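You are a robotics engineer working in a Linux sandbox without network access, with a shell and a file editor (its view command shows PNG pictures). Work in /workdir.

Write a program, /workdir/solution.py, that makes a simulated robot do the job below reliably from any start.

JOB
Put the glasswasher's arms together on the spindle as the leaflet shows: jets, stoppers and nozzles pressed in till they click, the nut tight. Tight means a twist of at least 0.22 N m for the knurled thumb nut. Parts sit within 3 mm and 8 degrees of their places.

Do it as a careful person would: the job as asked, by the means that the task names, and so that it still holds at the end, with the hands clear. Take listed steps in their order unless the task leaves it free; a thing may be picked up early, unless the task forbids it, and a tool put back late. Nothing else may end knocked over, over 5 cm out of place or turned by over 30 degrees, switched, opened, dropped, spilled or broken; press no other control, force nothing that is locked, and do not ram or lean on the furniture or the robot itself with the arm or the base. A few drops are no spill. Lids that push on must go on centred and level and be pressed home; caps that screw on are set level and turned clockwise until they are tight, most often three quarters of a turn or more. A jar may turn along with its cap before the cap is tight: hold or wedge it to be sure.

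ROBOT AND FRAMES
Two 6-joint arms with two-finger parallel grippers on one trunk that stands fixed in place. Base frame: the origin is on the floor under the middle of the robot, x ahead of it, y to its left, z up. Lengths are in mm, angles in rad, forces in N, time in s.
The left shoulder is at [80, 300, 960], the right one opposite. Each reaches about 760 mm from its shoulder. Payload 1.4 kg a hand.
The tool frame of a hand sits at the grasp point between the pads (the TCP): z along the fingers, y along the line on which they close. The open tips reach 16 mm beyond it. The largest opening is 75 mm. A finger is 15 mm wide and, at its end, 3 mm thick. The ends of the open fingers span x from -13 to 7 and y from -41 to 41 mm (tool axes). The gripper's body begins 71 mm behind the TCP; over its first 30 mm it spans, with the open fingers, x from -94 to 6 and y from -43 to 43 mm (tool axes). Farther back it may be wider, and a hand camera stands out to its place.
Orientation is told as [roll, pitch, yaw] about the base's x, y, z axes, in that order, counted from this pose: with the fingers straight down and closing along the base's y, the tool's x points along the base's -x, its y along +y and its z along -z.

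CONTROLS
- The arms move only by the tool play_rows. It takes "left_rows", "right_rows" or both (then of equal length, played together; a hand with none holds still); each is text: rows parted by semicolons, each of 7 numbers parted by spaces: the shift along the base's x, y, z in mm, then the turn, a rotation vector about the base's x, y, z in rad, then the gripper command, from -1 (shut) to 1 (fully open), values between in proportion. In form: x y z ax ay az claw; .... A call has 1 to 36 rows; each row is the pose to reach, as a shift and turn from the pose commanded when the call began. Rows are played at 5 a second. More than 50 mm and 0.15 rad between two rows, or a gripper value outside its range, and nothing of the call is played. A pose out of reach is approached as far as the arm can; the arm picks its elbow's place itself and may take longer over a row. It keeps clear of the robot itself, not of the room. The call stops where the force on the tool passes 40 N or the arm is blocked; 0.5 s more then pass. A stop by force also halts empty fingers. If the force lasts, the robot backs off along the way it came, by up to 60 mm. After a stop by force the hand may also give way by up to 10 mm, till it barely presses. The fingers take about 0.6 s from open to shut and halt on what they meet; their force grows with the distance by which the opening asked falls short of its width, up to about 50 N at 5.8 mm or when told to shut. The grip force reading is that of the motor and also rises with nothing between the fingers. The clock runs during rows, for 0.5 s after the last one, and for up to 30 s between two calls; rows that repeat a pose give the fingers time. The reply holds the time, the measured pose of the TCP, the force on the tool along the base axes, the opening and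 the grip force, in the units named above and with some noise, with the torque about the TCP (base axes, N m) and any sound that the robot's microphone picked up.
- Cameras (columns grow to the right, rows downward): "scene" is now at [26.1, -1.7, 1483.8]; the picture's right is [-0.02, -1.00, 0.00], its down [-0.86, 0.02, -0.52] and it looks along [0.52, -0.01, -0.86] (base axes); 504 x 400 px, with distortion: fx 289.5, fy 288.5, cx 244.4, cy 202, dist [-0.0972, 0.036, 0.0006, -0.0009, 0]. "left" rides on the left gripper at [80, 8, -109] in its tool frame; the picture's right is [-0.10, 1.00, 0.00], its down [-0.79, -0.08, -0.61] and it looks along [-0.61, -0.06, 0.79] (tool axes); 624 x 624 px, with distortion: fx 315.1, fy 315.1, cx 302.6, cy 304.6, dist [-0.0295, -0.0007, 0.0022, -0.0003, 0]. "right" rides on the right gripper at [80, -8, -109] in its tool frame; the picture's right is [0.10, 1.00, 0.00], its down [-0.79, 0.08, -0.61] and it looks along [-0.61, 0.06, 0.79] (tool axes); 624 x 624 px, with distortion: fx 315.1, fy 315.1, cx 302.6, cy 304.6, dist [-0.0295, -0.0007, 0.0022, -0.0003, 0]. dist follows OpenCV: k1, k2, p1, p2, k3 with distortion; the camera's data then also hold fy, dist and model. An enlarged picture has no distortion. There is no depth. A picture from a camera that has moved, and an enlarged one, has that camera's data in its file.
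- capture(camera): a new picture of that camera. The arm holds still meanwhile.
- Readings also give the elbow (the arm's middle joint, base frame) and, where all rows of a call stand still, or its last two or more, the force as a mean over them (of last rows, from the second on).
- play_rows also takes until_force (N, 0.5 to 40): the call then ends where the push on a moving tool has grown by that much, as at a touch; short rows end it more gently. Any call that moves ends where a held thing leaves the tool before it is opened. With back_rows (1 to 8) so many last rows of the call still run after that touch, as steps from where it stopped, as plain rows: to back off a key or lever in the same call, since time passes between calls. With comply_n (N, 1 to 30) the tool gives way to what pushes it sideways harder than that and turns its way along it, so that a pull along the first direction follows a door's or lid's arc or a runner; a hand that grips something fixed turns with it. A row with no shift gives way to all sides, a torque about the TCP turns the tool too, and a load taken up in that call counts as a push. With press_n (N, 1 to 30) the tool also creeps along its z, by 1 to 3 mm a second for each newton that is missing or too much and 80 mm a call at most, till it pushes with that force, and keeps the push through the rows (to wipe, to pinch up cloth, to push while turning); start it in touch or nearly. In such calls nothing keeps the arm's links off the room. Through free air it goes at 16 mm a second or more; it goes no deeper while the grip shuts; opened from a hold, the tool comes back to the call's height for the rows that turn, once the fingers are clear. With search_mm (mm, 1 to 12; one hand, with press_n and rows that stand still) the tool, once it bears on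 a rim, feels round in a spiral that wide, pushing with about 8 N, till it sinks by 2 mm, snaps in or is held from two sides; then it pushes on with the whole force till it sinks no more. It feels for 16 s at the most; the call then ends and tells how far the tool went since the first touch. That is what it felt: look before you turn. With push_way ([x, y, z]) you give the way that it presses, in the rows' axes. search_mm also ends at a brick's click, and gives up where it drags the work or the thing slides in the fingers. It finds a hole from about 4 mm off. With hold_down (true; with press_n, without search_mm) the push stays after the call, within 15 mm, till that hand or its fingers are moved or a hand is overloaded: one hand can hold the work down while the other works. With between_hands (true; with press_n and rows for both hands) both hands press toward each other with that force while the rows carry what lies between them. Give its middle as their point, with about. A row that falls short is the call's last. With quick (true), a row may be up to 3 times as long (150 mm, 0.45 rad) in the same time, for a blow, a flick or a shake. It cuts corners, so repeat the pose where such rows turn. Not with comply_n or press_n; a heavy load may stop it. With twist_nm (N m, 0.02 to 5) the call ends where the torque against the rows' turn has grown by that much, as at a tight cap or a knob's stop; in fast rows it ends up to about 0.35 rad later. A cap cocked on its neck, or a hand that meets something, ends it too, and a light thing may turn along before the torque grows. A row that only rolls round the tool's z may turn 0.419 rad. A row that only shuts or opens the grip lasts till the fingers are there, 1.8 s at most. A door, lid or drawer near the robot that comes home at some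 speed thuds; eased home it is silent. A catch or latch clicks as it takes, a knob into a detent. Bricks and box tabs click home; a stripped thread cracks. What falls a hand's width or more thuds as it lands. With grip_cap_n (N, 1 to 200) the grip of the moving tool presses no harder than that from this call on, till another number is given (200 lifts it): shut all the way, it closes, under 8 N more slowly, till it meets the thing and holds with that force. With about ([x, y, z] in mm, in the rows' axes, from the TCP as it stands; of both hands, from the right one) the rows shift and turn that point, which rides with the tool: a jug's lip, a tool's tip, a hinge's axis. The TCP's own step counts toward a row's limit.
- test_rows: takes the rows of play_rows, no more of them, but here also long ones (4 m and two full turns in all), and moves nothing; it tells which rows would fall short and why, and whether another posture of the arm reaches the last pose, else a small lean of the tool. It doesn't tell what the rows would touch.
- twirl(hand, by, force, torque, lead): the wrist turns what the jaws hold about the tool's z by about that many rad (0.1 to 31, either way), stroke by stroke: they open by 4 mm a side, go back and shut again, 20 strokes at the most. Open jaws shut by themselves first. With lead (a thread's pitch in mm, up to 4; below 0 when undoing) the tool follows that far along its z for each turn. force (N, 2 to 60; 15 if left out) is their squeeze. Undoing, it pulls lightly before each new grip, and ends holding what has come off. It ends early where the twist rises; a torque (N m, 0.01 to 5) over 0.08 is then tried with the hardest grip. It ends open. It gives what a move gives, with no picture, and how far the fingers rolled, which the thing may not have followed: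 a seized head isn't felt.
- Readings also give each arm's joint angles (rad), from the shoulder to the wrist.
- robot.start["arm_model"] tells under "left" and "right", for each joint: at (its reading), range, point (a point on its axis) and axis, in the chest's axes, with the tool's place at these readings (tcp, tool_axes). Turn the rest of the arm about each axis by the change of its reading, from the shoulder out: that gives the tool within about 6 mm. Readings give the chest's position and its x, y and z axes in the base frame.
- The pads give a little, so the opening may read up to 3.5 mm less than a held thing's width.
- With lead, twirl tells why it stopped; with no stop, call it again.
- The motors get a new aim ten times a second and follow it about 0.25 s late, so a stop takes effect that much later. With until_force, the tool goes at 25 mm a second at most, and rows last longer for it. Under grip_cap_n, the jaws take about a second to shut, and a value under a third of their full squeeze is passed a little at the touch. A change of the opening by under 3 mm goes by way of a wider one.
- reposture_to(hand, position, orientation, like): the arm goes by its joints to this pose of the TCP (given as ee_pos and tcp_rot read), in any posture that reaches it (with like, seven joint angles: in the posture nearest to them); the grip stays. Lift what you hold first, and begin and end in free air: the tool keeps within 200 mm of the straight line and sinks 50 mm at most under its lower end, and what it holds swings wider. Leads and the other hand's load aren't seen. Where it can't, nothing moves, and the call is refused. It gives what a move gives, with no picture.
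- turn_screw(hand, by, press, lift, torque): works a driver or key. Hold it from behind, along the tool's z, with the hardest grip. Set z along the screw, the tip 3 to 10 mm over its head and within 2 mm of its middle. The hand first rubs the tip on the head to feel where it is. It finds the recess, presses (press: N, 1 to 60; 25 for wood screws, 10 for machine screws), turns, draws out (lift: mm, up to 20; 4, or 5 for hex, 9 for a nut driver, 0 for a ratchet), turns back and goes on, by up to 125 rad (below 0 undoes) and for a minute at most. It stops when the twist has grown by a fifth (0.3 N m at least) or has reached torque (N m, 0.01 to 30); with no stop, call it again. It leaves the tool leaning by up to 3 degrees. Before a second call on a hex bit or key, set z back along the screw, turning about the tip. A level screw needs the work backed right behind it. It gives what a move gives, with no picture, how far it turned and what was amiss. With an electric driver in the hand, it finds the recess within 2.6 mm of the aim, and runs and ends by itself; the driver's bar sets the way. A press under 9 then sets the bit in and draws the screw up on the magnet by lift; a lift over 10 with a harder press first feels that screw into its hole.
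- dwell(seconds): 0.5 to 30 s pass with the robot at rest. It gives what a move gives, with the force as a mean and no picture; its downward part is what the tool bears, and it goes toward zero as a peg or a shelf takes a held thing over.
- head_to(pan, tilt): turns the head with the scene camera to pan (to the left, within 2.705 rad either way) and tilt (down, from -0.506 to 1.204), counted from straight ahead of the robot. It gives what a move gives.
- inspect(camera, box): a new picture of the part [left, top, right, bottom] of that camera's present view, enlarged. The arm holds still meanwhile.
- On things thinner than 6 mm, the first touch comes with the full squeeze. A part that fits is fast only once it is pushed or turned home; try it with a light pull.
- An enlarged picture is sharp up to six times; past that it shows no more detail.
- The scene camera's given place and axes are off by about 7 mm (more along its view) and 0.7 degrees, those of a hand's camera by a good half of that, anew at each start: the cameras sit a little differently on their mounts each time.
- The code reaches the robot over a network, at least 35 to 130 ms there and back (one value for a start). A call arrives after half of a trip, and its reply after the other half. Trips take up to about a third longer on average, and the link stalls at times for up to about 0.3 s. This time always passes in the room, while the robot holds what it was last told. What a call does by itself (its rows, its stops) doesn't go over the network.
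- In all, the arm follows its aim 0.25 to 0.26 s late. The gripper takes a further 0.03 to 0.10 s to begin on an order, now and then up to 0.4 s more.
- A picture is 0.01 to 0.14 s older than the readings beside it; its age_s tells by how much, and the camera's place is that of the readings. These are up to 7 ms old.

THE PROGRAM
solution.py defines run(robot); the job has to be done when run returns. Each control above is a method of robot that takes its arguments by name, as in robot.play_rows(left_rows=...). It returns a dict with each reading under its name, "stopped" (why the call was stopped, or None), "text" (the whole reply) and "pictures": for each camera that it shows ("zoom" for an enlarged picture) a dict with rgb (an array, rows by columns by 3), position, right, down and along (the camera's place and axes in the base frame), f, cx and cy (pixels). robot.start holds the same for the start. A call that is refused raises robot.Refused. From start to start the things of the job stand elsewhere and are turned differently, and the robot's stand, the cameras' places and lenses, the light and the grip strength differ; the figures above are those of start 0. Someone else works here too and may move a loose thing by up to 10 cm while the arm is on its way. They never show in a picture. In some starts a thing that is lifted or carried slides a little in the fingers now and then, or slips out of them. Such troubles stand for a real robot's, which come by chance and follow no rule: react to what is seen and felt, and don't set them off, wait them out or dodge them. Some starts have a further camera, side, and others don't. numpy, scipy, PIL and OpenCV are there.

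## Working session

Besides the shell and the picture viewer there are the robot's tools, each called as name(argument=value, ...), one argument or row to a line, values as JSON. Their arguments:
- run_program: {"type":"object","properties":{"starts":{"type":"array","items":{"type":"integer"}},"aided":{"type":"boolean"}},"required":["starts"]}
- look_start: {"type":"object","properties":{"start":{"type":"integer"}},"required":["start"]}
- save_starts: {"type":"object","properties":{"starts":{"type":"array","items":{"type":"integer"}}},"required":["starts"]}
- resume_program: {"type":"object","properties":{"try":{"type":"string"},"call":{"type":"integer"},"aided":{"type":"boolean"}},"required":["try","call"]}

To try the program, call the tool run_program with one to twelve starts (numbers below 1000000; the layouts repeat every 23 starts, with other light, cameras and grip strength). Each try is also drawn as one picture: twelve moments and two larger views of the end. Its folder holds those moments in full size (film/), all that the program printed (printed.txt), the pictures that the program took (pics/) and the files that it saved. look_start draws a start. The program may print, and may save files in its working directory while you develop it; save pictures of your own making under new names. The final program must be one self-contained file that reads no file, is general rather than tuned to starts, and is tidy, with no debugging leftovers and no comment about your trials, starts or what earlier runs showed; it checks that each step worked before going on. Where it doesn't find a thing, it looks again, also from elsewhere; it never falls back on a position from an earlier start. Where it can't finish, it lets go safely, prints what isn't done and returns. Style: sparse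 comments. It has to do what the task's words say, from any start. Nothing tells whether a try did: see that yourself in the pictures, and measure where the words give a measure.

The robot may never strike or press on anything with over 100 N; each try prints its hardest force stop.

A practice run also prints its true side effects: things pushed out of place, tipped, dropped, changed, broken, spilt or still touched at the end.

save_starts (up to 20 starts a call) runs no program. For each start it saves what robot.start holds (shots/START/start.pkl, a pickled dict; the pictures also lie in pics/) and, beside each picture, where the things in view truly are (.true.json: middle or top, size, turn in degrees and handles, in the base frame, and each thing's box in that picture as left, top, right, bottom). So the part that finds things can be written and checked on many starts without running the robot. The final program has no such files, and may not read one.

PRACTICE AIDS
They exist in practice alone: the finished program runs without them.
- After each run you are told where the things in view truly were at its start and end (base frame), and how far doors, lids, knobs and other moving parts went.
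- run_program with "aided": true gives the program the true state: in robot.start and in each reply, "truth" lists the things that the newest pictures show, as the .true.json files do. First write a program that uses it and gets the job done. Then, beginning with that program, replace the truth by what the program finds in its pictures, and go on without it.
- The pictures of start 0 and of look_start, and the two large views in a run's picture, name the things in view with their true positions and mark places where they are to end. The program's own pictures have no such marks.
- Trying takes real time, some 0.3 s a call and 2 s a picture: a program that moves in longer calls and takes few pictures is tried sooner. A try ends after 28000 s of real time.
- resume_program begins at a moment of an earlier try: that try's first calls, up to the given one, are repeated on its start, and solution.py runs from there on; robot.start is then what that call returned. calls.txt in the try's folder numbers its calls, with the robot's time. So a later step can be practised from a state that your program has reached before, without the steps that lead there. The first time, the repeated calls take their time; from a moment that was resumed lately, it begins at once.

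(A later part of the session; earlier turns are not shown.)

```bash
cd /workdir; cat src/n_job.py
```

```text
class Seat:
    """A place in the assembly. A plug's host is the arm that it goes into."""

    def __init__(self, kind, pose, host=STAND):
        self.kind, self.pose, self.host = kind, pose, host
        self.thing, self.clicked, self.done = None, False, False
        rise = SPINDLE_TOP + 19 - pose[2, 3] + TABLE if host is STAND else 30.
        poses = [pose] if kind.round else [pose, pose @ level((0, 0, 0), np.pi)]
        self.goal = Insertion(kind, poses, rise, 30. * (host is STAND and kind is not NUT))

    def receive(self, thing, pose):
        self.thing, self.clicked, thing.fitted, thing.pose = thing, False, True, pose


def leaflet_steps(stand):
    """The seats of each step, in the leaflet's order."""
    def stacked(kind, height, yaw=0):
        return [Seat(kind, stand @ level(height * UP, yaw * DEG))]

    def plugs(kind, arm, first):
        return [Seat(kind, arm[0].pose @ level((x, 0, z - kind.stem)), arm[0].kind)
                for x, z in arm[0].kind.sockets[first:first + kind.count]]

    wash, rinse = stacked(WASH, 31.5, 90), stacked(RINSE, 83.5)
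    return [stacked(BUSH, 19.5), wash, plugs(BLUE, wash, 0) + plugs(YELLOW, wash, 4), plugs(STOPPER, wash, 6),
            stacked(SLEEVE, 53.5), rinse, stacked(BUSH, 101.5), stacked(NUT, 113.5), plugs(NOZZLE, rinse, 0)]


class Fitting(Handling):
    """Threads rings and arms on the spindle, presses plugs in and screws the nut down."""

    PITCH = 1.5
    THREAD_START = 9.5  # how far over its seat the nut meets the thread

    def aim(self, hand, host, solids, point):
        """Looks at the held thing and a point of its host together.

        Tells how far off this camera sees that point, and whether the thing has moved in the fingers.
        """
        kind = hand.held.kind
        top = apply(hand.pose @ hand.hold, kind.height * UP)
        picture = hand.zoom((point + top) / 2, norm(top - point) / 2 + 12 if kind.round else 70)
        slid = self.measure_hold(hand, picture)
        seen, share = close_fit(self.sight(picture, host, point), solids, host.pose, vec(1, 1, .7, .002, .002, .004),
                                apply(inverse(host.pose), point), 4. if host.kind is STAND else 1.5)
        shift = apply(seen @ inverse(host.pose), point) - point
        note("aim", share, shift)  #dev
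        show("aim", picture, (solids, seen), (kind.solids, picture.tool @ hand.hold), text=f"{share:.2f}")  #dev
        return shift * (share > .3), slid

    def poise(self, hand, pose, mouth):
        """Comes down to just over a pose's mouth, along the way in which the shoulder swings."""
        slant = hand.swing(pose[:3, 3] + mouth * UP)[:, 1]
        for height in (14, 7):
            self.lower(hand, moved(pose, height * (slant / slant[2] - UP)), mouth + height, 6.)

    def twist(self, hand, pose, angle, force):
        """Turns the held thing from a pose about the upright, bearing down, as far as there is room; tells that angle."""
        others, path, turned = self.scene.without(hand.held), [], 0.
        for part in np.linspace(0, angle, int(abs(angle) / .15) + 2)[1:]:
            tool = moved(pose, rotation=part * UP) @ inverse(hand.hold)
            q = hand.chain.reach(tool, 0.)
            if q is None or hand.clearance(others, tool, hand.opening, q) < .5:
                break
            path, turned = path + [q], part
        if path:
            hand.follow(path, 45., free=False, push=force)
        note("  twist", turned / DEG, hand.foot - pose[:3, 3], "F", hand.force)  #dev
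        return turned

    def enter(self, hand, seat):
        """Gets the held thing's foot past the mouth of its seat; tells the seat's pose as seen and the height of letting go."""
        kind, host = seat.kind, self.scene.of(seat.host)[0]
        pose, drop = self.carry(hand, seat.goal)
        if kind.stem:
            ring = copy(min(host.kind.solids, key=lambda solid: norm(apply(host.pose, solid.centre) - pose[:3, 3])))
            ring.colour = ""
            mouth, solids = kind.stem, [ring]
        else:
            mouth, solids = apply(host.pose, SPINDLE_TOP * UP)[2] - pose[2, 3], STAND.solids[3:5]
        point, shift = pose[:3, 3] + mouth * UP, np.zeros(3)
        for attempt in range(8):
            self.poise(hand, moved(pose, shift), mouth)
            shift, slid = self.aim(hand, host, solids, point)
            if slid:
                continue
            aside = (attempt > 1) * circle(1.5 if kind.stem else 2.5, 0, count=5)[2 * attempt % 5]
            aside += .5 * hand.inward(point)  # the wrist yields outward at a touch
            truth(self, hand, seat, shift)  #dev
            target, sunk = point + shift + aside, moved(pose, shift + aside + (mouth - 5) * UP)
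            hand.line_up(hand.spot, target - UP, .8 if kind.stem or kind is NUT else 1.2)
            hand.swing_by(hand.spot, target[2] - 6 - hand.foot[2], free=False)
            note("  swung", attempt, hand.foot - point - shift, "F", hand.force)  #dev
            turned = 0.
            for means in ("nudge", "push", "twist", None):
                if hand.foot[2] < target[2] - 3.5 or hand.clicked:
                    note("  entered", kind.name, hand.side, hand.pose, attempt, means, hand.foot - point - shift)  #dev
                    return moved(pose, shift, turned * UP), drop
                if means == "twist" and kind.round:
                    turned = self.twist(hand, sunk, -30 * DEG, 3.)
                elif means:
                    hand.push(sunk @ inverse(hand.hold), (5 if means == "nudge" else 14) / hand.give())
                    note("  pushed", means, hand.foot - point - shift, "F", hand.force)  #dev
            self.aim(hand, host, solids, point)  #dev
            hand.relax()
            hand.rise(8)
        raise Trouble("it does not go in")

    def thread_on(self, hand, seat):
        """Lowers a ring or an arm's hub down the spindle."""
        thing = hand.held
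        pose, drop = self.enter(hand, seat)
        if hand.foot[2] > pose[2, 3] + drop + 25:
            self.lower(hand, pose, drop + 15, 10., free=False)
        for swivel in vec(-1, 1, -2, 2, 0) * (10 if seat.kind.round else 1.5) * DEG:
            if self.lower(hand, pose, drop - 2, free=False) < 4.5:
                break
            if not swivel:
                raise Trouble("it does not go down")
            if not self.measure_hold(hand):
                self.twist(hand, moved(pose, (hand.foot[2] - pose[2, 3] - 3) * UP), swivel, 2.)
        self.let_go(hand, seat.goal.play, seat.goal.rise - drop - 8, not drop)
        seat.receive(thing, seat.pose)

    def plug_in(self, hand, seat):
        thing = hand.held
        pose, _ = self.enter(hand, seat)
        for force in (5, 9):
            if not hand.clicked:
                hand.push(pose @ inverse(hand.hold), force)
                note("  push", force, hand.foot - pose[:3, 3], hand.force)  #dev
        hand.relax()
        place = np.r_[hand.foot[:2], seat.pose[2, 3]]
        self.let_go(hand, seat.goal.play, seat.goal.rise)
        seat.receive(thing, level(place))
        seat.clicked = hand.clicked

    def protrusion(self, hand, seat):
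        """How far a close-up shows a plug above its seat, measured against its arm; None if it shows too little."""
        kind, host, point = seat.kind, self.scene.of(seat.host)[0], apply(seat.pose, seat.kind.stem * UP)
        picture = hand.zoom(point, 34)
        seen, arm_share = close_fit(self.sight(picture, host, point), host.kind.solids, host.pose,
                                    vec(1, 1, .7, .002, .002, .004), apply(inverse(host.pose), point))
        home, view = seen @ inverse(host.pose) @ seat.pose, self.sight(picture, seat.thing, point)
        fits = [fit_pose([view], kind.solids, moved(home, height * UP), vec(.2, .2, 1, .01, .01, .001), (1.5, .8, .6),
                         kind.centre) for height in (0, 2)]
        pose, share, _ = max(fits, key=lambda fit: fit[1])
        note("protrusion", kind.name, arm_share, share, gap(pose, home)[:3], "clicked", seat.clicked)  #dev
        show("proud", picture, (host.kind.solids, seen), (kind.solids, pose), text=f"{gap(pose, home)[2]:.2f}")  #dev
        truth(self, hand, seat)  #dev
        return gap(pose, home)[2] if min(arm_share, share) > .4 else None

    def press_on(self, seat):
        """Presses on a plug's top with the shut fingertips."""
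        thing = seat.thing
        hand, tool, tip = self.planner().press(thing)
        note("press on", hand.side, tool)  #dev
        self.take_turn(hand)
        hand.set_opening(0)
        hand.travel(self.scene, moved(tool, 20 * UP))
        hand.hold, hand.spot, hand.clicks = frame(position=tip), tip, []
        self.poise(hand, tool @ hand.hold, 0.)
        if self.measure(hand, thing, thing.middle) is False:
            raise Missing(thing)
        top = apply(thing.pose, thing.kind.height * UP)
        hand.line_up(tip, top, .8)
        hand.swing_by(tip, top[2] - 2 - hand.foot[2], free=False)
        note("  touched", hand.foot - top, hand.force)  #dev
        for force in (5, 9, 14):
            if not hand.clicked:
                hand.push(moved(tool, top - 1.5 * UP - apply(tool, tip)), force)
                note("  push", force, hand.foot - top, hand.force)  #dev
        hand.relax()
        hand.rise(25)
        seat.clicked = hand.clicked if hand.clicks else seat.clicked

    def secure(self, seat):
        """Presses on a plug until ear and eye agree that it is home, or one of them is sure of it."""
        for presses in range(4):
            height = self.protrusion(self.active, seat)
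            height = 1. if height is None else height
            if height < (1.4 if seat.clicked or presses > 1 else .7) or seat.clicked and presses:
                seat.thing.pose, seat.done = seat.pose, True
                return
            if presses < 3:
                self.press_on(seat)
        seat.thing.fitted, seat.thing = False, None
        raise Trouble("it does not click")

    def start_nut(self, hand, seat):
        thing = hand.held
        pose, _ = self.enter(hand, seat)
        pose = moved(pose, self.THREAD_START * UP)
        hand.push(pose @ inverse(hand.hold), 3.)
        turned = self.twist(hand, pose, -60 * DEG, 3.)
        hand.weight = 0.
        hand.relax()
        self.let_go(hand, 8, 0)
        seat.receive(thing, moved(seat.pose, (self.THREAD_START + turned / 2 / np.pi * self.PITCH) * UP))

    def nut_tool(self, foot, heading, lean):
        axes = tool_axes(heading, lean)
        return frame(axes, foot + 14 * UP - axes @ pad_point(lean, 8))

    def plan_strokes(self, seat):
        """The hand, lean, and first and last heading of the longest clockwise stroke."""
        others, best = self.scene.without(seat.thing), (0,)
        for hand, lean in product(self.hands, vec(0, 12, 22, 30, 36, 42) * DEG):
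            run = []
            for heading in np.arange(200, -201, -5) * DEG:
                tools = [self.nut_tool(seat.pose[:3, 3] + height * UP, heading, lean) for height in (0, self.THREAD_START)]
                angles = [hand.chain.reach(tool, .06) for tool in tools]
                if any(q is None for q in angles) or hand.clearance(others, tools[0], 56, angles[0]) < 3:
                    run = []
                    continue
                run = (run if run and np.abs(angles[0] - run[-1][1]).max() < .3 else [])[-34:] + [(heading, angles[0])]
                merit = len(run) + 2 * (hand is self.active) - lean
                if merit > best[0]:
                    best = merit, hand, lean, run[0][0], heading
        if best[0] < 5:
            raise Trouble("no room to turn the nut")
        return best[1:]

    def stroke(self, hand, axis, span, careful):
        """Turns the gripped nut clockwise; tells by how much, and whether its twist has risen to tight."""
        start, turned, torques = hand.pose, 0., []
        for end in -np.linspace(0, span, int(span / (12 * DEG)) + 2 if careful else 2)[1:]:
            tools = [level(axis + angle / 2 / np.pi * self.PITCH * UP, angle) @ level(-axis) @ start
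                     for angle in np.linspace(turned, end, int((turned - end) / .14) + 2)[1:]]
            path = [q for q in (hand.chain.reach(tool, -.03) for tool in tools) if q is not None]
            if not path or hand.follow(path, 45., free=False, push=2.):
                break
            turned = end
            torques.append(hand.torque[2])
            note("  stroke", end / DEG, "T", hand.torque, "F", hand.force, hand.opening)  #dev
            if torques[-1] > .48:
                return -turned, True
        return -turned, False

    def tighten(self, seat):
        nut, base = seat.thing, seat.pose[:3, 3]
        hand, lean, first, last = self.plan_strokes(seat)
        note("strokes", hand.side, lean / DEG, first / DEG, last / DEG)  #dev
        if hand is not self.active or hand.opening < 2 * NUT.radius + 8 or norm(hand.pose[:3, 3] - nut.middle) > 20:
            self.active.rise(30)
        self.take_turn(hand)
        hand.set_opening(56)
        height, pinch, hand.width, total = nut.pose[2, 3] - base[2], pad_point(lean, 8), 2 * NUT.radius, 0.
        hand.travel(self.scene.without(nut) if norm(hand.pose[:3, 3] - nut.middle) < 20 else self.scene,
                    self.nut_tool(base + (height + 25) * UP, first, lean))
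        while total < 14 * 2 * np.pi:
            hand.settle_at(self.nut_tool(base + height * UP, first, lean), pinch, 2.5)
            nut.pose = moved(seat.pose, height * UP)
            if self.measure(hand, nut, nut.middle) is False:
                raise Missing(nut)
            height = np.clip(height + .4 * (nut.pose[2, 3] - base[2] - height), 0, self.THREAD_START + 3)
            hand.set_opening(0)
            if not hand.width - 4.5 < hand.opening < hand.width + 2:
                raise Trouble("the nut is not between the fingers")
            turned, tight = self.stroke(hand, base, first - last, height < 3.4 + (first - last) / 2 / np.pi * self.PITCH)
            height, total = max(height - turned / 2 / np.pi * self.PITCH, 0), total + max(turned, .5)
            note("stroke done", turned / DEG, "height", height, "turns", total / 2 / np.pi, tight)  #dev
            hand.relax()
            hand.set_opening(56)
            if tight and height < 3:
                hand.rise(30)
                nut.pose, seat.done = seat.pose, True
                return
            headings = np.linspace(first - turned, first, int(turned / .2) + 2)[1:]
            hand.follow([hand.line(*[self.nut_tool(base + height * UP, heading, lean)] * 2)[-1] for heading in headings])
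        raise Trouble("the nut does not get tight")


class Job(Fitting):
    def __init__(self, robot):
        super().__init__(robot)
        self.steps, self.deadlocks = [], 0

    @property
    def seats(self):
        return [seat for step in self.steps for seat in step]

    @property
    def due(self):
        """The number of the first step that is not done."""
        return next((k for k, step in enumerate(self.steps) if not all(seat.done for seat in step)), None)

    def future(self, last=None):
        """The scene with the seats filled, up to those of a step or all."""
        seats = [seat for step in self.steps[:last] for seat in step if not seat.thing]
        return self.scene.plus(*[Thing(seat.kind, seat.pose) for seat in seats])

    def shift(self, thing, goal=None, bold=False):
        """Moves a thing to where it is in nobody's way and can go on to its goal; tells whether there was a way."""
        plan = self.planner(bold).relay(thing, goal, self.spots, self.future())
        note("relay", thing, plan and plan[2].poses[0], plan and plan[0])  #dev
        if plan:
            self.set_down(self.pick(plan[1]), plan[2])
        return bool(plan)

    def dislodge(self, thing, goal=None):
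        """Gets a part out of a tight spot with a crooked grip, or else by pushing it; tells whether there was a way."""
        return self.shift(thing, goal, bold=True) or self.shove(thing)

    def rearrange(self, things, goal):
        """Makes a move possible that is not: by a stopover, by towing, or by clearing its way."""
        for thing in sorted(things, key=lambda thing: not thing.upright):
            if self.shift(thing, goal):
                return
            if not thing.kind.round and (plan := self.planner().tow(thing, goal)):
                return self.tow(*plan)
        if any(self.shift(other) for other in self.planner().blockers(things, goal)[:4]):
            return
        if not any(self.dislodge(thing, goal) for thing in things):
            self.deadlocks += 1
            if self.deadlocks > 4:
                raise Hopeless(f"{things[0].kind.name}: no way to get at it")
            raise Missing(things[self.deadlocks % len(things)])

    def clear_way(self, arm, number):
        """Moves one part that this arm would cover or strike; tells whether there was one."""
        later = next((k for k, step in enumerate(self.steps) if k > number and not step[0].kind.round), None)
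        future = self.future(later).without(*self.scene.loose(arm.kind))
        ghost = Thing(arm.kind, arm.pose)
        for thing in self.scene.without(*self.scene.of(arm.kind)).loose():
            points = apply(thing.pose, thing.kind.skin)
            nearness = ghost.distance(np.c_[points[:, :2], np.full(len(points), ghost.middle[2])], 150.).min()
            if nearness > 140:
                continue
            trapped = ghost.distance(points).min() < 4 or Planner(self.hands, future).move([thing], None) is None
            if trapped and (self.shift(thing) or self.dislodge(thing)):
                return True
        return False

    def finish(self, seat):
        """Sees to a thing that is at its seat but not yet known to be home."""
        thing = seat.thing
        if seat.kind is NUT:
            return self.tighten(seat)
        if seat.kind.stem:
            if norm(self.active.pose[:3, 3] - thing.middle) > 70:
                self.look_at(thing)
            return self.secure(seat)
        if not self.shows_there(thing, 3):
            raise Missing(thing)
        thing.pose, seat.done = seat.pose, True

    def advance(self, number):
        """Does the next thing that a step needs."""
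        seats = [seat for seat in self.steps[number] if not seat.done]
        for seat in seats:
            if seat.thing:
                return self.finish(seat)
        if not any(self.scene.loose(seat.kind) for seat in seats):
            self.search(lambda: any(self.scene.loose(seat.kind) for seat in seats))
        seats = [seat for seat in seats if self.scene.loose(seat.kind)]
        if not seats:
            raise Hopeless("a part is not to be found")
        if not seats[0].kind.round and self.clear_way(seats[0], number):
            return
        planner = self.planner()
        for seat in seats:
            if plan := planner.move(self.scene.loose(seat.kind), seat.goal):
                note("== fit", seat.kind.name, seat.pose[:3, 3], plan[0])  #dev
                hand = self.pick(plan[1])
                if seat.kind.stem:
                    self.plug_in(hand, seat)
                elif seat.kind is NUT:
                    self.start_nut(hand, seat)
                else:
                    self.thread_on(hand, seat)
                return self.shunned.clear()
        self.rearrange(self.scene.loose(seats[0].kind), seats[0].goal)

    def withdraw(self):
        """Takes the hand up out of the work, opening it first if it is empty."""
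        hand = self.active
        hand.relax()
        if not hand.held and hand.opening < hand.width + 6:
            hand.set_opening(hand.width + 7)
        threaded = norm((hand.foot - self.stand.middle)[:2]) < 25
        height = TABLE + SPINDLE_TOP + 25 if threaded else self.scene.ground(hand.foot[None])[0] + 60
        hand.rise(max(height - hand.foot[2], 20 * (hand.foot[2] < TABLE + SPINDLE_TOP)))

    def recover(self, trouble):
        note("!! recover", type(trouble).__name__, *trouble.args)  #dev
        if not isinstance(trouble, Missing):
            self.withdraw()
            return self.put_away(self.active) if self.active.held else None
        thing = trouble.args[0]
        place = thing.middle
        self.scene.things = self.scene.without(thing).things
        for seat in self.seats:
            seat.thing = None if seat.thing is thing else seat.thing
        self.withdraw()
        for seat in self.steps[self.due]:
            if seat.kind is thing.kind and not seat.thing and norm((seat.pose[:3, 3] - place)[:2]) < 12:
                for height in (0, self.THREAD_START, self.THREAD_START / 2) if seat.kind is NUT else (0,):
                    probe = Thing(seat.kind, moved(seat.pose, height * UP))
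                    probe.fitted = True
                    if self.shows_there(probe, 5):
                        self.scene.things.append(probe)
                        return seat.receive(probe, probe.pose)
        self.search(lambda: thing.kind not in self.lacking(), np.r_[place[:2], TABLE + 10])

    def heed_pops(self):
        """If a plug was heard to pop out that had not just snapped in, all plugs are to be checked again."""
        if any(min(accumulate(hand.clicks), default=0) < 0 for hand in self.hands):
            note("!! stray pop")  #dev
            for seat in self.seats:
                seat.clicked, seat.done = False, seat.done and not seat.kind.stem
        for hand in self.hands:
            hand.clicks = []

    def assemble(self):
        if not self.steps:
            self.survey()
            stand = self.stand
            stand.pose = level(np.r_[apply(stand.pose, 40 * UP)[:2], TABLE], yaw_of(stand.pose))
            self.steps = leaflet_steps(stand.pose)
        tries, trouble = [16 + 5 * len(step) for step in self.steps], None
        while self.due is not None:
            tries[self.due] -= 1
            if tries[self.due] < 0:
                raise Hopeless(f"{self.steps[self.due][0].kind.name}: too many tries")
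            try:
                keep("step", self)  #dev
                if trouble:
                    self.recover(trouble)
                else:
                    self.advance(self.due)
                trouble = None
            except Trouble as error:
                note("!! trouble", repr(error), traceback.format_exc().splitlines()[-4].strip())  #dev
                trouble = error
            self.heed_pops()

    def stand_back(self):
        """Puts down what is still held and takes both hands out of the way."""
        for _ in range(3):
            try:
                if self.active.held:
                    self.withdraw()
                    self.put_away(self.active)
                for hand in (self.active, *self.hands):
                    self.park(hand)
                return
            except Trouble:
                if not self.active.held:
                    self.active.set_opening(75)
                self.active.rise(60)


def run(robot):
    job = Job(robot)
    try:
        job.assemble()
    except (Hopeless, Trouble) as reason:
        print("Stopped:", reason)
    job.stand_back()
    left = [seat.kind.name for seat in job.seats if not seat.done]
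    print("Not fitted: " + (", ".join(left) or "any part") if left or not job.steps else "All parts are fitted and the nut is tight.")
```

```bash
cd /workdir; cat src/g_arm.py src/j_hand.py
```

```text
class Arm:
    """Moves one arm. Each motor trails its command by a lag of friction, and each link its motor by some play."""

    STIFFNESS = vec(80, 80, 80, 10, 10, 10)  # N m per rad
    BAND = vec(6, 22, 15, 14, 10, 11) / 1000

    def __init__(self, robot, side):
        self.robot, self.side = robot, side
        self.chain = Chain(robot.start["arm_model"][side], np.array(robot.start["chest position"]))
        self.ahead, self.behind = self.BAND.copy(), -self.BAND  # the lags, which are learnt on the way
        self.motors = np.array(robot.start[side + "_joint angles"])[JOINTS]
        self.claw, self.play, self.bend, self.lost = 1., np.zeros(6), 0., False
        self.clicks = []  # 1 for each plug heard to snap in, -1 for each heard to pop out
        self.weight, self.spot = 0., np.zeros(3)  # what the tool carries, and where on it that and any push act
        self.read(robot.start)
        self.aim = self.motors

    @property
    def slack(self):
        return np.maximum(-self.chain.errors[46:], 1e-5)

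    @property
    def q(self):
        return self.motors - self.slack * self.play

    @property
    def pose(self):
        return self.chain.true_tool(self.q)

    @property
    def clicked(self):
        return self.clicks[-1:] == [1]

    def listen(self, reply):
        self.clicks += [1 if word == "snap" else -1 for word in re.findall("snap|pop", str(reply.get("heard")))]
        return reply

    def pass_through(self, motors):
        self.play = np.clip(self.play + (motors - self.motors) / self.slack, -1, 1)
        self.motors = motors

    def read(self, reply):
        roll, pitch, yaw = reply[self.side + "_tcp_rot"]
        axes = turn(yaw * UP) @ turn([0, pitch, 0]) @ turn([roll, 0, 0]) @ TOOL_DOWN
        joints = np.array(reply[self.side + "_joint angles"])[JOINTS]
        finer = self.chain.solve(frame(axes, reply[self.side + "_ee_pos"]))
        self.pass_through(joints if finer is None or np.abs(finer - joints).max() > .05 else finer)
        self.opening = reply[self.side + "_opening"]
        self.force = np.array(reply.get(self.side + "_mean force", reply[self.side + "_ft_force"]))
        self.torque = np.array(reply[self.side + "_torque"])
        self.reply = self.listen(reply)

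    def wait(self, seconds):
        self.read(self.robot.dwell(seconds=seconds))

    def send(self, aims, claw=None, **options):
        """Plays commanded joint angles as rows; tells why the call was stopped, if it was."""
        self.claw = self.claw if claw is None else claw
        for first in range(0, len(aims), 36):
            origin = self.chain.forward(self.aim)
            rows = [[*gap(self.chain.forward(aim), origin), self.claw] for aim in aims[first:first + 36]]
            text = "; ".join(" ".join(f"{value:.5f}" for value in row) for row in rows)
            self.read(self.robot.play_rows(**{self.side + "_rows": text}, **options))
            self.aim = aims[first + len(rows) - 1]
            self.lost |= any("out of reach" in key for key in self.reply)
            if self.reply["stopped"]:
                self.aim, self.bend, self.lost = self.motors, 0., True
                break
        return self.reply["stopped"]

    def resync(self):
        """After a stop the command is no longer known; this sets it anew."""
        if self.lost:
            pose = self.chain.forward(self.motors)
            angles = Rotation.from_matrix(pose[:3, :3] @ TOOL_DOWN).as_euler("xyz")
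            try:
                self.listen(self.robot.reposture_to(hand=self.side, position=pose[:3, 3].tolist(),
                                                    orientation=angles.tolist(), like=np.insert(self.motors, 2, 0).tolist()))
                self.aim, self.bend, self.lost = self.motors, 0., False
                self.wait(.5)
            except self.robot.Refused:
                pass

    def rows_to(self, start, end, step):
        """Even joint steps in which the tool goes no farther than step."""
        count = int(np.abs(end - start)[:3].max() / .12) + 1
        while True:
            path = np.linspace(start, end, count + 1)
            poses = [self.chain.forward(q) for q in path]
            worst = max(max(norm(g[:3]) / step, norm(g[3:]) / .14) for g in map(gap, poses[1:], poses))
            if worst <= 1:
                return list(path[1:])
            count = max(count + 1, int(count * worst))

    def follow(self, path, step=45., rest=2, pause=False, free=True, push=0., **options):
        """Takes the links through these angles, each led by its lag, and eases out. A joint that stays is unloaded."""
        self.resync()
        aims, start, last, way = [self.aim], self.motors, self.q, np.zeros(6)
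        for q in path:
            moves = np.abs(q - last) > .0007
            if pause and not moves.any() and q is not path[-1]:
                continue
            way, last = np.where(moves, np.sign(q - last), way), np.where(moves, q, last)
            lead = np.select([way > 0, way < 0], [self.ahead, self.behind], (self.ahead + self.behind) / 2)
            bend = self.bending(q) * (self.weight - push)
            if len(aims) == 1 and step < 45:
                aims += self.rows_to(self.aim, start + .85 * lead + (self.bend if push else bend), 45.)
            elif pause and len(aims) > 1:
                aims += [aims[-1]]
            motors = np.where(way, last + self.slack * way, start)
            aims += self.rows_to(aims[-1], motors + lead + bend, step)
            if q is not path[-1]:
                self.pass_through(motors)
        aims[-1:] = [aims[-1] + share * (aims[-2] - aims[-1]) for share in (.4, .1, 0)]
        self.bend = bend
        stopped = self.send(aims[1:] + aims[-1:] * rest, **options)
        lag = self.aim - self.motors - bend
        LAGS.append((self.side, start, self.motors, way, lag, step, free, self.ahead.copy(), self.behind.copy()))  #dev
        if free and not self.lost:
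            slid = (np.abs(self.motors - start) > .003) | (way * lag > way * lead)
            learn = (.7 if step < 5 else .35) * slid * (way * lag > 0) * (np.abs(lag) < 3 * self.BAND)
            self.ahead += learn * (way > 0) * (lag - self.ahead)
            self.behind += learn * (way < 0) * (lag - self.behind)
        return stopped

    def jacobian(self, point, q=None):
        _, axes, points, _ = self.chain.true_walk(self.q if q is None else q, 0.)
        return np.c_[np.cross(axes, point - points), axes].T

    def near_angles(self, goal, point):
        """Angles that bring a point of the tool to its place at the goal and spare the wrist small changes."""
        q = self.chain.reach(goal, -.02)
        if q is None:
            raise Trouble("out of reach")
        spared = (np.abs(q - self.q) < .012) & (np.arange(6) >= 4)
        q = np.where(spared, self.q, q)
        miss = apply(goal, point) - apply(self.chain.true_tool(q), point)
        q[:3] += np.linalg.solve(self.jacobian(apply(goal, point), q)[:3, :3], miss)
        return q

    def nudge(self, goal, point=(0, 0, 0), step=3., **options):
        return self.follow([self.near_angles(goal, point)], step, **options)

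    def swing(self, place, q=None):
        """How a place on the tool moves with the base, the shoulder and the wrist's pitch."""
        return self.jacobian(place, q)[:3, [0, 1, 3]]

    def line_up(self, point, target, within, tries=6):
        """Trims base and wrist till a swing of the shoulder alone would take a point of the tool to the target."""
        for left in range(tries, -1, -1):
            place = apply(self.pose, point)
            slopes = self.swing(place)
            change = np.linalg.solve(slopes, target - place)
            misses = np.abs(change) * norm(np.cross(slopes.T, unit(slopes[:, 1])))
            note("    line_up", misses * np.sign(change), "height", place[2] - target[2])  #dev
            if misses.max() < within * (1.5 - left / tries / 2) or not left:
                return misses.max()
            change *= misses > .6 * within
            height = (place + slopes @ change - target)[2]
            change[1] = (5 - height) / slopes[2, 1] * (height < 2.5)
            self.follow([self.q + np.insert(change, [2, 3, 3], 0)], 6., 1)

    def swing_by(self, point, rise, **options):
        """Raises or lowers a point of the tool with the shoulder alone."""
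        self.follow([self.q + np.eye(6)[1] * rise / self.swing(apply(self.pose, point))[2, 1]], 5., 1, **options)

    def bending(self, q):
        """How far each joint yields to a newton that pushes the spot up."""
        return self.jacobian(apply(self.chain.true_tool(q), self.spot), q)[2] / self.STIFFNESS / 1000

    def give(self):
        """How far the spot then yields."""
        return 1000 * self.bending(self.q) ** 2 @ self.STIFFNESS

    def push(self, goal, force):
        """Bears down with a force, bending each joint just as far as that takes."""
        return self.follow([self.near_angles(goal, self.spot)], 12., free=False, push=force)

    def relax(self):
        """Takes the command back to where the joints are, so that the tool presses no more."""
        self.follow([self.q], 20., 1, free=False)

    def line(self, end, start=None, step=15.):
        """Joint angles along a straight line of the true tool."""
        start = self.pose if start is None else start
        whole = gap(end, start)
        count = int(max(norm(whole[:3]) / step, norm(whole[3:]) / .1)) + 1
        path = [self.chain.reach(moved(start, *np.split(whole * k / count, 2)), -.02) for k in range(1, count + 1)]
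        if any(q is None for q in path):
            raise Trouble("out of reach")
        return path

    def glide(self, end, step=20., **options):
        return self.follow(self.line(end, step=step), step, **options)

    def set_opening(self, opening, **options):
        self.send([self.aim] * 2, float(np.clip(opening / 37.5 - 1, -1, 1)), **options)

    def look(self, window=None):
        """A picture of the hand camera, or of a window of its view."""
        if window is None:
            data = self.listen(self.robot.capture(camera=self.side))["pictures"][self.side]
        else:
            data = self.listen(self.robot.inspect(camera=self.side, box=window))["pictures"]["zoom"]
        picture = Picture(data, self.side, self.motors, self.play, self.opening)
        self.chain.place(picture)
        return picture


class Hand(Arm):
    """An arm that knows what it holds and keeps clear of the things in the scene."""

    def __init__(self, robot, side):
        super().__init__(robot, side)
        self.held = self.hold = self.lens = None  # hold: the held thing's pose in the tool frame
        self.pinch, self.width = np.zeros(3), 60.
        self.home = frame(tool_axes(0, 0), [260, SIDES[side] * 480, 1000])

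    @property
    def foot(self):
        return apply(self.pose, self.spot)

    def send(self, aims, claw=None, **options):
        stopped = super().send(aims, claw, **options)
        if self.held and (self.opening < self.width - 5 or "left the tool" in str(stopped)):
            raise Missing(self.release())
        return stopped

    def inward(self, point):
        return unit((self.chain.shoulder - point) * [1, 1, 0])

    def take(self, thing, hold, pinch, width):
        self.held, self.hold, self.pinch, self.width = thing, hold, pinch, width
        self.spot = hold[:3, 3]

    def release(self):
        thing, self.held, self.weight = self.held, None, 0.
        thing.pose, self.spot = self.pose @ self.hold, self.pinch
        return thing

    def clearance(self, scene, tool, opening, q=None, within=15., table=True):
        points, ways, berth = gripper_skin()
        room = scene.clearance(apply(tool, points + opening * ways), berth, within + 4, table)
        if q is None:
            return room
        joints = self.chain.walk(q)[2]
        wrist = [joints[3], (joints[2] + 3 * joints[3]) / 4, joints[4] + 20 * unit(joints[4] - joints[5])]
        return min(room, scene.clearance(np.array(wrist), 50., within + 50))

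    def has_spare(self, tool, length):
        """Whether the arm could reach that much farther out."""
        return self.chain.reach(moved(tool, -length * self.inward(tool[:3, 3])), 0.) is not None

    def fits(self, scene, tools, opening, margin):
        """Whether the tool reaches all these poses with room to spare."""
        return all(self.clearance(scene, tool, opening) > margin and (q := self.chain.reach(tool)) is not None
                   and self.clearance(scene, tool, opening, q) > margin for tool in tools)

    def room_at(self, scene, q, within=25.):
        tool = self.chain.true_tool(q)
        room = self.clearance(scene, tool, self.opening, q, within)
        if self.held:
            room = min(room, scene.clearance(apply(tool @ self.hold, self.held.kind.skin), 0., within))
        return room

    def lifted(self, q, height):
        """Angles for the tool raised to a height, drawn toward the shoulder if need be."""
        pose = self.chain.true_tool(q)
        if pose[2, 3] > height - 5:
            return q
        for back in (0, 15, 35, 60, 90):
            raised = self.chain.reach(moved(pose, (height - pose[2, 3]) * UP + back * self.inward(pose[:3, 3])), .01)
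            if raised is not None:
                return raised
        return None

    def is_clear(self, scene, path):
        """Whether a path keeps its distance, which may taper toward both ends."""
        lever = 100 + (self.held.kind.radius if self.held else 0)
        samples = [path[0]]
        for a, b in zip(path, path[1:]):
            step = gap(self.chain.forward(b), self.chain.forward(a))
            length = max(norm(step[:3]) + lever * norm(step[3:]), 250 * np.abs(b - a)[:3].max())
            samples += list(np.linspace(a, b, int(length / 12) + 2)[1:])
        tools = np.array([self.chain.forward(q)[:3, 3] for q in samples])
        first, last = (self.room_at(scene, q) - 1.5 for q in (path[0], path[-1]))
        wanted = np.minimum(16, np.minimum(first + .06 * norm(tools - tools[0]), last + .06 * norm(tools - tools[-1])))
        order = np.argsort(np.arange(len(samples)) % 4, kind="stable")
        return all(self.room_at(scene, samples[k]) >= wanted[k] for k in order)

    def way_up(self, scene, q):
        """A clear way up from these angles, which may first go aside; or None."""
        for aside in (np.zeros(3), *circle(35, 25, count=6), *circle(80, 40, count=6)):
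            via = self.chain.reach(moved(self.chain.true_tool(q), aside), -.01)
            if via is not None and (top := self.lifted(via, 950)) is not None and self.is_clear(scene, [q, via, top]):
                return [via, top]
        return None

    def routes(self, scene, goal):
        yield [goal]
        start, end = (self.chain.true_tool(q)[:3, 3] for q in (self.q, goal))
        for height in (820, 860, 905, 950, 1000):
            up, over = self.lifted(self.q, height), self.lifted(goal, height)
            if up is None or over is None or height < min(start[2], end[2]) + 5:
                continue
            yield [up, over, goal]
            for share in (1., .5, 0.):
                tucked = (up + over) / 2 if share == .5 else (up if share else over).copy()
                tucked[0], tucked[5] = (up[0] + over[0]) / 2, up[5] + (1 - share) * (over[5] - up[5])
                pose = self.chain.true_tool(tucked)
                pose[:3, 3] += 90 * self.inward(pose[:3, 3])
                if (tucked := self.chain.reach(pose)) is not None:
                    yield [up, tucked, over, goal]
        if (up := self.way_up(scene, self.q)) and (down := self.way_up(scene, goal)):
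            yield [*up, *down[::-1], goal]

    def travel(self, scene, pose):
        """Goes to a pose by the lowest way that is clear."""
        self.resync()
        goal = self.chain.reach(pose, -.01)
        if goal is None:
            raise Trouble("out of reach")
        scene = scene.without(self.held)
        for route in self.routes(scene, goal):
            if self.is_clear(scene, [self.q, *route]):
                if self.follow(route, 40., pause=True):
                    raise Trouble("stopped on the way")
                return
        raise Trouble("no clear way")

    def rise(self, height):
        """Goes straight up, or else up and back."""
        for back in (0, .3, .8) if height > 1 else ():
            try:
                return self.glide(moved(self.pose, height * (UP + back * self.inward(self.foot))), 12., free=not self.held)
            except Missing:
                raise
            except Trouble:
                continue

    def settle_at(self, goal, point=(0, 0, 0), within=.6, tries=7):
        """Nudges till a point of the tool is where it would be at the goal; tells the miss that is left."""
        for tried in range(tries):
            if norm(apply(goal, point) - apply(self.pose, point)) < within * (1 + tried / tries):
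                break
            self.nudge(goal, point)
        return apply(self.pose, point) - apply(goal, point)

    def look(self, window=None):
        picture = super().look(window)
        if self.lens is not None:
            picture.white = self.lens.white
        return picture

    def camera_at(self, tool):
        """What the camera would be with the tool at this pose."""
        camera = copy(self.lens)
        camera.pose, camera.tool = tool @ inverse(self.lens.tool) @ self.lens.pose, tool
        return camera

    def zoom(self, point, radius):
        camera = self.camera_at(self.pose)
        half = np.clip(radius * camera.f / max(camera.local(point)[2], 1), 52, 300)
        centre = np.clip(camera.project(point), half, camera.size - 1 - half)
        return self.look([int(value) for value in (*(centre - half), *(centre + half))])
```

```bash
cd /workdir; cat src/m_handling.py src/l_watch.py
```

```text
class Handling(Watch):
    """Picks things up and puts them down."""

    def __init__(self, robot):
        super().__init__(robot)
        self.shunned = []  # poses of the tool at grasps that have come to nothing
        self.origin = None  # where the held thing was taken from

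    def planner(self, bold=False):
        return Planner(self.hands, self.scene, self.shunned, bold)

    def close_up(self, hand, kind, point):
        return hand.zoom(point, kind.radius + 14 if kind.round else 70)

    def sight(self, picture, thing, point):
        """A close-up of a point of a thing, with all that may hide it there."""
        held = [(hand.held.kind.solids, hand.pose @ hand.hold) for hand in self.hands if hand.held not in (None, thing)]
        picture = copy(picture)
        picture.blocked = covered(picture, held, int(picture.f / 220))
        ray, radius = np.linspace(picture.eye, point, 60), 35 if thing.kind.round else 100
        near = [other for other in self.scene.without(thing, self.active.held).things
                if other.distance(ray, radius + 1).min() < radius]
        return picture, [(gripper(picture.opening)[:-2], picture.tool)] + [(o.kind.solids, o.pose) for o in near]

    def measure(self, hand, thing, point):
        """Looks closely at a thing; tells whether it is still about where it was, or None if it is hidden."""
        kind = thing.kind
        view = self.sight(self.close_up(hand, kind, point), thing, point)
        if len(outline(view[0], kind.solids, thing.pose, view[1])[0]) < 35:
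            note("measure", thing, "hidden")  #dev
            show("hidden", view[0], (kind.solids, thing.pose))  #dev
            return None
        pose, share = close_fit(view, kind.solids, thing.pose, slack(kind, thing.pose, 1.2), kind.centre)
        guesses = [(thing.pose, slack(kind, thing.pose, 5) * (1, 1, 1, 1, 1, 2))]
        if kind.stem:
            guesses.insert(0, (flipped(kind, thing.pose), slack(kind, flipped(kind, thing.pose), 1.2)))
        for start, spread in guesses:
            if share < (.7 if kind.round else .55) and not thing.fitted:
                other = close_fit(view, kind.solids, start, spread, kind.centre)
                note("  other", share, other[1])  #dev
                if other[1] > max(share + .1, .55):
                    pose, share = other
        there = share > .55 or share > .3 and (filling([view], kind, pose) > .4 if kind.round else share > .4)
        note("measure", thing, share, gap(pose, thing.pose)[:3], gap(pose, thing.pose)[3:] / DEG, there)  #dev
        show("measure", view[0], (kind.solids, pose), text=f"{share:.2f}")  #dev
        if there:
            thing.pose = pose
        return bool(there)

    def measure_hold(self, hand, picture=None):
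        """Finds how the held thing sits in the fingers; tells whether it has slid or swivelled."""
        thing, kind = hand.held, hand.held.kind
        picture = picture or self.close_up(hand, kind, apply(hand.pose, hand.pinch))
        tool, pinch = picture.tool, apply(inverse(hand.hold), hand.pinch)
        expected, view = tool @ hand.hold, self.sight(picture, thing, apply(tool, hand.pinch))
        across = unit(np.cross(tool[:3, 1], UP))
        axes = np.kron(np.eye(2), np.c_[across, tool[:3, 1], np.cross(across, tool[:3, 1])])
        pose, share = close_fit(view, kind.solids, expected, axes * vec(.8, .4, 1.6, .02, .08, .02), pinch, 2.)
        if share < .62:
            spread = axes * vec(2, .4, 3, .2 if kind.round else .03, .15, .08)
            wider = close_fit(view, kind.solids, expected, spread, pinch, 2.)
            note("  wider", share, wider[1])  #dev
            if wider[1] > share + .08:
                pose, share = wider
        change = gap(pose @ frame(position=pinch), expected @ frame(position=pinch))
        note("hold", kind.name, share, change[:3], change[3:] / DEG)  #dev
        show("hold", picture, (kind.solids, pose), text=f"{share:.2f}")  #dev
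        if share < .3:
            return False
        hand.take(thing, inverse(tool) @ pose, hand.pinch, hand.width)
        return norm(change[:3]) > 3 or norm(change[3:]) > 4 * DEG

    def look_at(self, thing, skip=0):
        """Takes a hand to where its camera has a clear view of a thing; further such places differ in heading."""
        others, options, headings = self.scene.without(thing), [], []
        for hand, heading, lean, back in product(self.hands, HEADINGS, vec(0, 20, 35) * DEG, (0, 50)):
            tool = frame(tool_axes(heading, lean), thing.middle + turn(heading * UP) @ [-back, 0, 60])
            if (awkward := posture_cost(hand, tool)) is not None:
                options.append((awkward + (hand is not self.active) + back / 200, hand, heading, tool))
        for _, hand, heading, tool in sorted(options, key=lambda option: option[0]):
            q = hand.chain.reach(tool)
            if (q is None or any(abs(wrap(heading - other)) < .6 for other in headings)
                    or hand.clearance(self.scene, tool, 75, q) < 8 or hidden(hand, others, tool, thing.middle)):
                continue
            headings.append(heading)
            if len(headings) > skip:
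                self.take_turn(hand)
                if hand.opening < 70 and hand.chain.reach(moved(tool, 40 * UP)) is not None:
                    hand.travel(self.scene, moved(tool, 40 * UP))
                hand.set_opening(75)
                hand.travel(self.scene, tool)
                return hand
        return None

    def shows_there(self, thing, within):
        """Whether a look from here, or else from two other sides, shows a thing that near its pose."""
        pose = thing.pose
        for skip in (None, 0, 1):
            hand = self.active if skip is None else self.look_at(thing, skip)
            if hand and self.measure(hand, thing, thing.middle) and norm(gap(thing.pose, pose)[:3]) < within:
                return True
            thing.pose = pose
        return False

    def grip(self, grasp):
        hand, thing = grasp.hand, grasp.thing
        note("grip", hand.side, thing, grasp.tool, "open", grasp.opening, "lift", grasp.lift)  #dev
        self.take_turn(hand)
        hand.set_opening(grasp.opening)
        hand.travel(self.scene, moved(grasp.tool, grasp.lift))
        thing.pose, hand.width, site = grasp.pose, grasp.width, apply(grasp.tool, grasp.pinch)
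        if self.measure(hand, thing, site) is False:
            raise Missing(thing)
        change = thing.pose @ inverse(grasp.pose)
        shift, swivel = apply(change, site) - site, turn_of(change[:3, :3])
        if norm(shift) > 5 or norm(swivel) > 15 * DEG:
            raise Trouble("it lies otherwise")
        self.shunned.append(grasp.tool)
        tool = level(site + shift, swivel[2]) @ level(-site) @ grasp.tool
        for share in (.55, .2, 0):
            hand.nudge(moved(tool, share * grasp.lift), grasp.pinch, 8.)
            note("  stage", share, apply(hand.pose, grasp.pinch) - apply(moved(tool, share * grasp.lift), grasp.pinch))  #dev
        miss = hand.settle_at(tool, grasp.pinch, 1.3)
        note("  at grasp", miss, gap(hand.pose, tool)[3:] / DEG)  #dev
        if self.measure(hand, thing, site) is False:
            raise Missing(thing)
        if norm(miss) > 3.5:
            raise Trouble("the hand does not settle")
        hand.set_opening(0)
        note("  closed", hand.opening, hand.reply[hand.side + "_finger_force"], "width", grasp.width)  #dev
        if not grasp.width - 4.5 < hand.opening < grasp.width + 2:
            raise Missing(thing)
        hand.take(thing, squeezed(thing.kind, inverse(hand.pose) @ thing.pose, grasp.site), grasp.pinch, grasp.width)
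        self.origin = Goal(thing.kind, [thing.pose], drop=10.)

    def pick(self, grasp):
        self.grip(grasp)
        hand = grasp.hand
        hand.weight, start = grasp.thing.kind.weight, hand.pose
        hand.follow(hand.line(moved(start, 4 * UP)) + hand.line(moved(start, grasp.lift), moved(start, 4 * UP)), 12.)
        self.measure_hold(hand)
        return hand

    def carry(self, hand, goal):
        """Brings the held thing over its goal; tells the pose it is to have there and how high it is let go."""
        for _ in range(3):
            plan = self.planner().put(hand, hand.held, hand.hold, hand.width, goal)
            if plan is None:
                break
            _, tool, drop = plan
            pose = tool @ hand.hold
            note("carry", tool, "drop", drop)  #dev
            hand.travel(self.scene, moved(tool, goal.rise * UP))
            if not self.measure_hold(hand):
                return pose, drop
        raise Trouble("no way to put it down")

    def lower(self, hand, pose, height, step=4., **options):
        """Takes the held thing to a height over a pose; tells how far above that it stays."""
        tool = moved(pose @ inverse(hand.hold), height * UP)
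        if hand.follow(hand.line(tool)[:-1] + [hand.near_angles(tool, hand.spot)], step, **options):
            raise Trouble("stopped on the way")
        note("  lower", height, hand.foot - pose[:3, 3], gap(hand.pose @ hand.hold, pose)[3:] / DEG, "F", hand.force)  #dev
        return hand.foot[2] - pose[2, 3] - height

    def let_go(self, hand, play, rise, rests=True, retreat=0.):
        if rests and hand.weight:
            hand.weight = 0.
            hand.relax()
        hand.release()
        hand.set_opening(hand.width + 2 * play)
        if retreat:
            hand.glide(moved(hand.pose, -retreat * hand.pose[:3, 2]), 6.)
        hand.rise(rise)

    def set_down(self, hand, goal):
        thing = hand.held
        pose, drop = self.carry(hand, goal)
        self.lower(hand, pose, drop + 8, 8.)
        for depth in (1.5, 5):
            if self.lower(hand, pose, drop - depth, free=False) > depth - 1 and not drop:
                break
        self.let_go(hand, goal.play, goal.rise - drop, not drop, goal.retreat)
        thing.pose = goal.poses[0] if thing.kind.round else pose
        if goal.retreat or self.measure(hand, thing, apply(pose @ inverse(hand.hold), hand.pinch)) is False:
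            raise Missing(thing)

    def put_away(self, hand):
        """Sets the held thing down on a free spot, or else back where it was."""
        planner, thing = self.planner(), hand.held
        goals = [*islice(planner.stopovers(thing, self.spots), 20), self.origin,
                 *islice(planner.stopovers(thing, self.spots, "lying"), 30 * thing.kind.round)]
        for goal in goals:
            if planner.put(hand, thing, hand.hold, hand.width, goal):
                return self.set_down(hand, goal)
        self.drop_gently(hand)

    def drop_gently(self, hand):
        """Lets go just over a free spot, however the thing is held."""
        thing, others = hand.held, self.scene.without(hand.held)
        axes = [level((0, 0, 0), yaw) @ frame(hand.pose[:3, :3]) for yaw in sorted(HEADINGS, key=abs)]
        for goal, tool in product(islice(self.planner().stopovers(thing, self.spots), 12), axes):
            points = apply(tool @ hand.hold, thing.kind.skin)
            tool = moved(tool, goal.poses[0][:3, 3] - np.r_[points.mean(0)[:2], points[:, 2].min() - 3])
            tool = moved(tool, max(3 - hand.clearance(Scene([]), tool, hand.width + 14), 0) * UP)
            if (q := hand.chain.reach(tool)) is not None and hand.room_at(others, q) > 1.5:
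                hand.travel(self.scene, tool)
                self.let_go(hand, 7, 30, False)
                raise Missing(thing)
        raise Trouble("nowhere to put it down")

    def tow(self, grasp, changes):
        hand, thing = grasp.hand, grasp.thing
        self.grip(grasp)
        start, before = hand.pose, thing.pose
        hand.follow([hand.line(change @ start, change @ start)[-1] for change in changes], 12., free=False)
        after = hand.pose @ hand.hold
        self.let_go(hand, 7, 40)
        thing.pose = level(np.r_[after[:2, 3], before[2, 3]], yaw_of(after))
        if not self.shows_there(thing, 5):
            raise Missing(thing)

    def shove(self, thing):
        """Pushes a small part to where it can be gripped, if there is a way, and has it sought anew."""
        if plan := thing.kind.round and self.planner().shove(thing):
            hand, first, last = plan
            note("shove", hand.side, thing, first, last)  #dev
            self.take_turn(hand)
            hand.set_opening(0)
            hand.travel(self.scene, moved(first, 30 * UP))
            before = thing.middle
            if self.measure(hand, thing, before) is not False:
                first, last = (moved(tool, thing.middle - before) for tool in (first, last))
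                for height in (16, 6, 0):
                    hand.nudge(moved(first, height * UP), step=8.)
                hand.settle_at(first, within=1.5)
                hand.glide(last, 4., free=False)
                hand.rise(30)
            raise Missing(thing)


# The left hand's viewpoints (x, y, z, heading and lean in degrees); the right hand's mirror them.
VIEWPOINTS = [(300, 330, 990, 0, -5), (290, 510, 980, 25, 0), (390, 580, 960, 50, 10), (450, 560, 960, -30, 20),
              (500, 480, 950, 10, 22), (520, 330, 960, -5, 20), (470, 400, 920, -75, 30), (380, 300, 930, -100, -10),
              (450, 230, 940, 65, 5), (510, 170, 960, -25, 25), (480, 80, 950, -70, 30), (400, 60, 950, 15, 20),
              (310, 110, 970, -20, -5)]


class Watch:
    """Both hands, and what their cameras tell of the table."""

    def __init__(self, robot):
        self.hands = [Hand(robot, side) for side in SIDES]
        self.active, self.scene = self.hands[0], Scene()
        self.spots = None  # points of the table among the things

    @property
    def stand(self):
        return self.scene.of(STAND)[0]

    def lacking(self):
        return [kind for kind in FIXTURES + PARTS if len(self.scene.of(kind)) < kind.count]

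    def park(self, hand):
        if norm(gap(hand.pose, hand.home)[:3]) > 40:
            hand.travel(self.scene, hand.home)

    def take_turn(self, hand):
        for other in self.hands:
            if other is not hand:
                self.park(other)
        hand.lost |= hand is not self.active  # a stop of the other arm resets this one's command too
        self.active = hand

    def viewpoints(self, shift=(0, 0, 0), swing=0):
        return [(hand, frame(tool_axes(SIDES[hand.side] * (heading + swing) * DEG, lean * DEG),
                             (vec(x, y, z) + shift) * [1, SIDES[hand.side], 1]))
                for hand in self.hands for x, y, z, heading, lean in VIEWPOINTS]

    def viewpoints_near(self, place, count=7):
        def remoteness(viewpoint):
            camera = viewpoint[0].camera_at(viewpoint[1])
            pixel = camera.project(place)
            seen = camera.local(place)[2] > 50 and camera.shows(pixel, 50)
            return norm(camera.eye - place) + 1e3 * (not seen or sample(covered(camera), pixel[None, None])[0, 0])

        viewpoints = self.viewpoints()
        return [viewpoints[k] for k in sorted(np.argsort([remoteness(viewpoint) for viewpoint in viewpoints])[:count])]

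    def photograph(self, viewpoints):
        pictures = []
        for hand, pose in viewpoints:
            try:
                self.take_turn(hand)
                hand.travel(self.scene, pose)
            except Trouble:
                continue
            if hand.opening < 70:
                hand.set_opening(75)
            pictures.append(hand.look())
        return pictures

    def calibrate(self, pictures):
        calibration = Calibration({hand.side: hand.chain for hand in self.hands}, pictures)
        calibration.align_pairs()
        calibration.adjust()
        for hand in self.hands:
            own = [picture for picture in pictures if picture.side == hand.side]
            share = fit_fingers(hand.chain, own)
            note("fingers", hand.side, len(own), share, gap(hand.chain.grip, np.eye(4)))  #dev
            white = np.median([gripper_grey(picture) for picture in own], 0)
            for picture in own:
                picture.white, picture.tool = white, picture.tool @ hand.chain.grip
            hand.lens = own[0]

    def survey(self):
        pictures = self.photograph(self.viewpoints())
        self.calibrate(pictures)
        find_things(self.scene, Overhead(pictures), FIXTURES + PARTS, 3.)
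        if len(self.scene.things) < 8:
            raise Trouble("the things are not to be seen")
        change = levelling(self.scene)
        note("levelling", apply(change, [500, 0, 740]) - [500, 0, 740], turn_of(change[:3, :3]) / DEG)  #dev
        for hand in self.hands:
            hand.chain.rebase(change)
        for picture in pictures:
            picture.pose, picture.tool = change @ picture.pose, change @ picture.tool
        for thing in self.scene.things[1:]:
            thing.pose = change @ thing.pose
            if thing.kind in (STAND, RACK, WASH, RINSE):
                thing.pose = level(np.r_[thing.pose[:2, 3], TABLE], yaw_of(thing.pose))
        for thing in self.scene.things[1:]:
            thing.pose, share = identify(thing.kind, thing.pose, self.scene.without(thing), pictures)
            note("found", thing, share)  #dev
            if thing.kind.round and share < .55:
                self.scene.things.remove(thing)
        find_things(self.scene, Overhead(pictures), FIXTURES + PARTS)
        keep("survey", pictures)  #dev
        note("second find", *[f"{fmt(t)} {t.share:.2f}" for t in self.scene.things[-3:]], len(self.scene.things))  #dev
        if self.lacking():
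            self.search(lambda: not self.lacking(), first=1)
        if not self.scene.of(STAND):
            raise Trouble("the stand is not to be seen")
        outline = np.vstack([apply(thing.pose, thing.kind.solids[0].points) for thing in self.scene.things[1:]])
        planes = ConvexHull(outline[:, :2]).equations
        grid = np.array(list(product(range(300, 640, 15), range(-540, 541, 15), [TABLE])))
        self.spots = grid[(grid[:, :2] @ planes[:, :2].T + planes[:, 2] < 0).all(1)]

    def review(self, pictures):
        """Brings what is known of the loose parts up to date."""
        for thing in self.scene.loose():
            others = self.scene.without(thing)
            if len(others.views(pictures, thing.middle, thing.kind.radius * .7)) >= 3:
                pose, share = identify(thing.kind, thing.pose, others, pictures)
                if share < .25:
                    note("gone", thing, share)  #dev
                    self.scene.things.remove(thing)
                elif norm(apply(pose, thing.kind.centre) - thing.middle) > 2.5 or pose[:3, 2] @ thing.pose[:3, 2] < .95:
                    note("moved", thing, "to", Thing(thing.kind, pose), share)  #dev
                    thing.pose = pose
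        known = len(self.scene.things)  #dev
        find_things(self.scene, Overhead(pictures), FIXTURES + PARTS, 1.5)
        note("review", *[f"{fmt(t)} {t.share:.2f}" for t in self.scene.things[known:]], "lacking", [k.name for k in self.lacking()])  #dev
        keep("review", (self, pictures))  #dev

    def search(self, found, place=None, first=0):
        """Looks round a place, then over the whole table from changing viewpoints, till found() says so."""
        rounds = [self.viewpoints(), self.viewpoints((-15, -45, -10), 25), self.viewpoints((-40, 40, 25), -25)][first:]
        for viewpoints in ([] if place is None else [self.viewpoints_near(place)]) + rounds:
            self.review(self.photograph(viewpoints))
            if found():
                return
```

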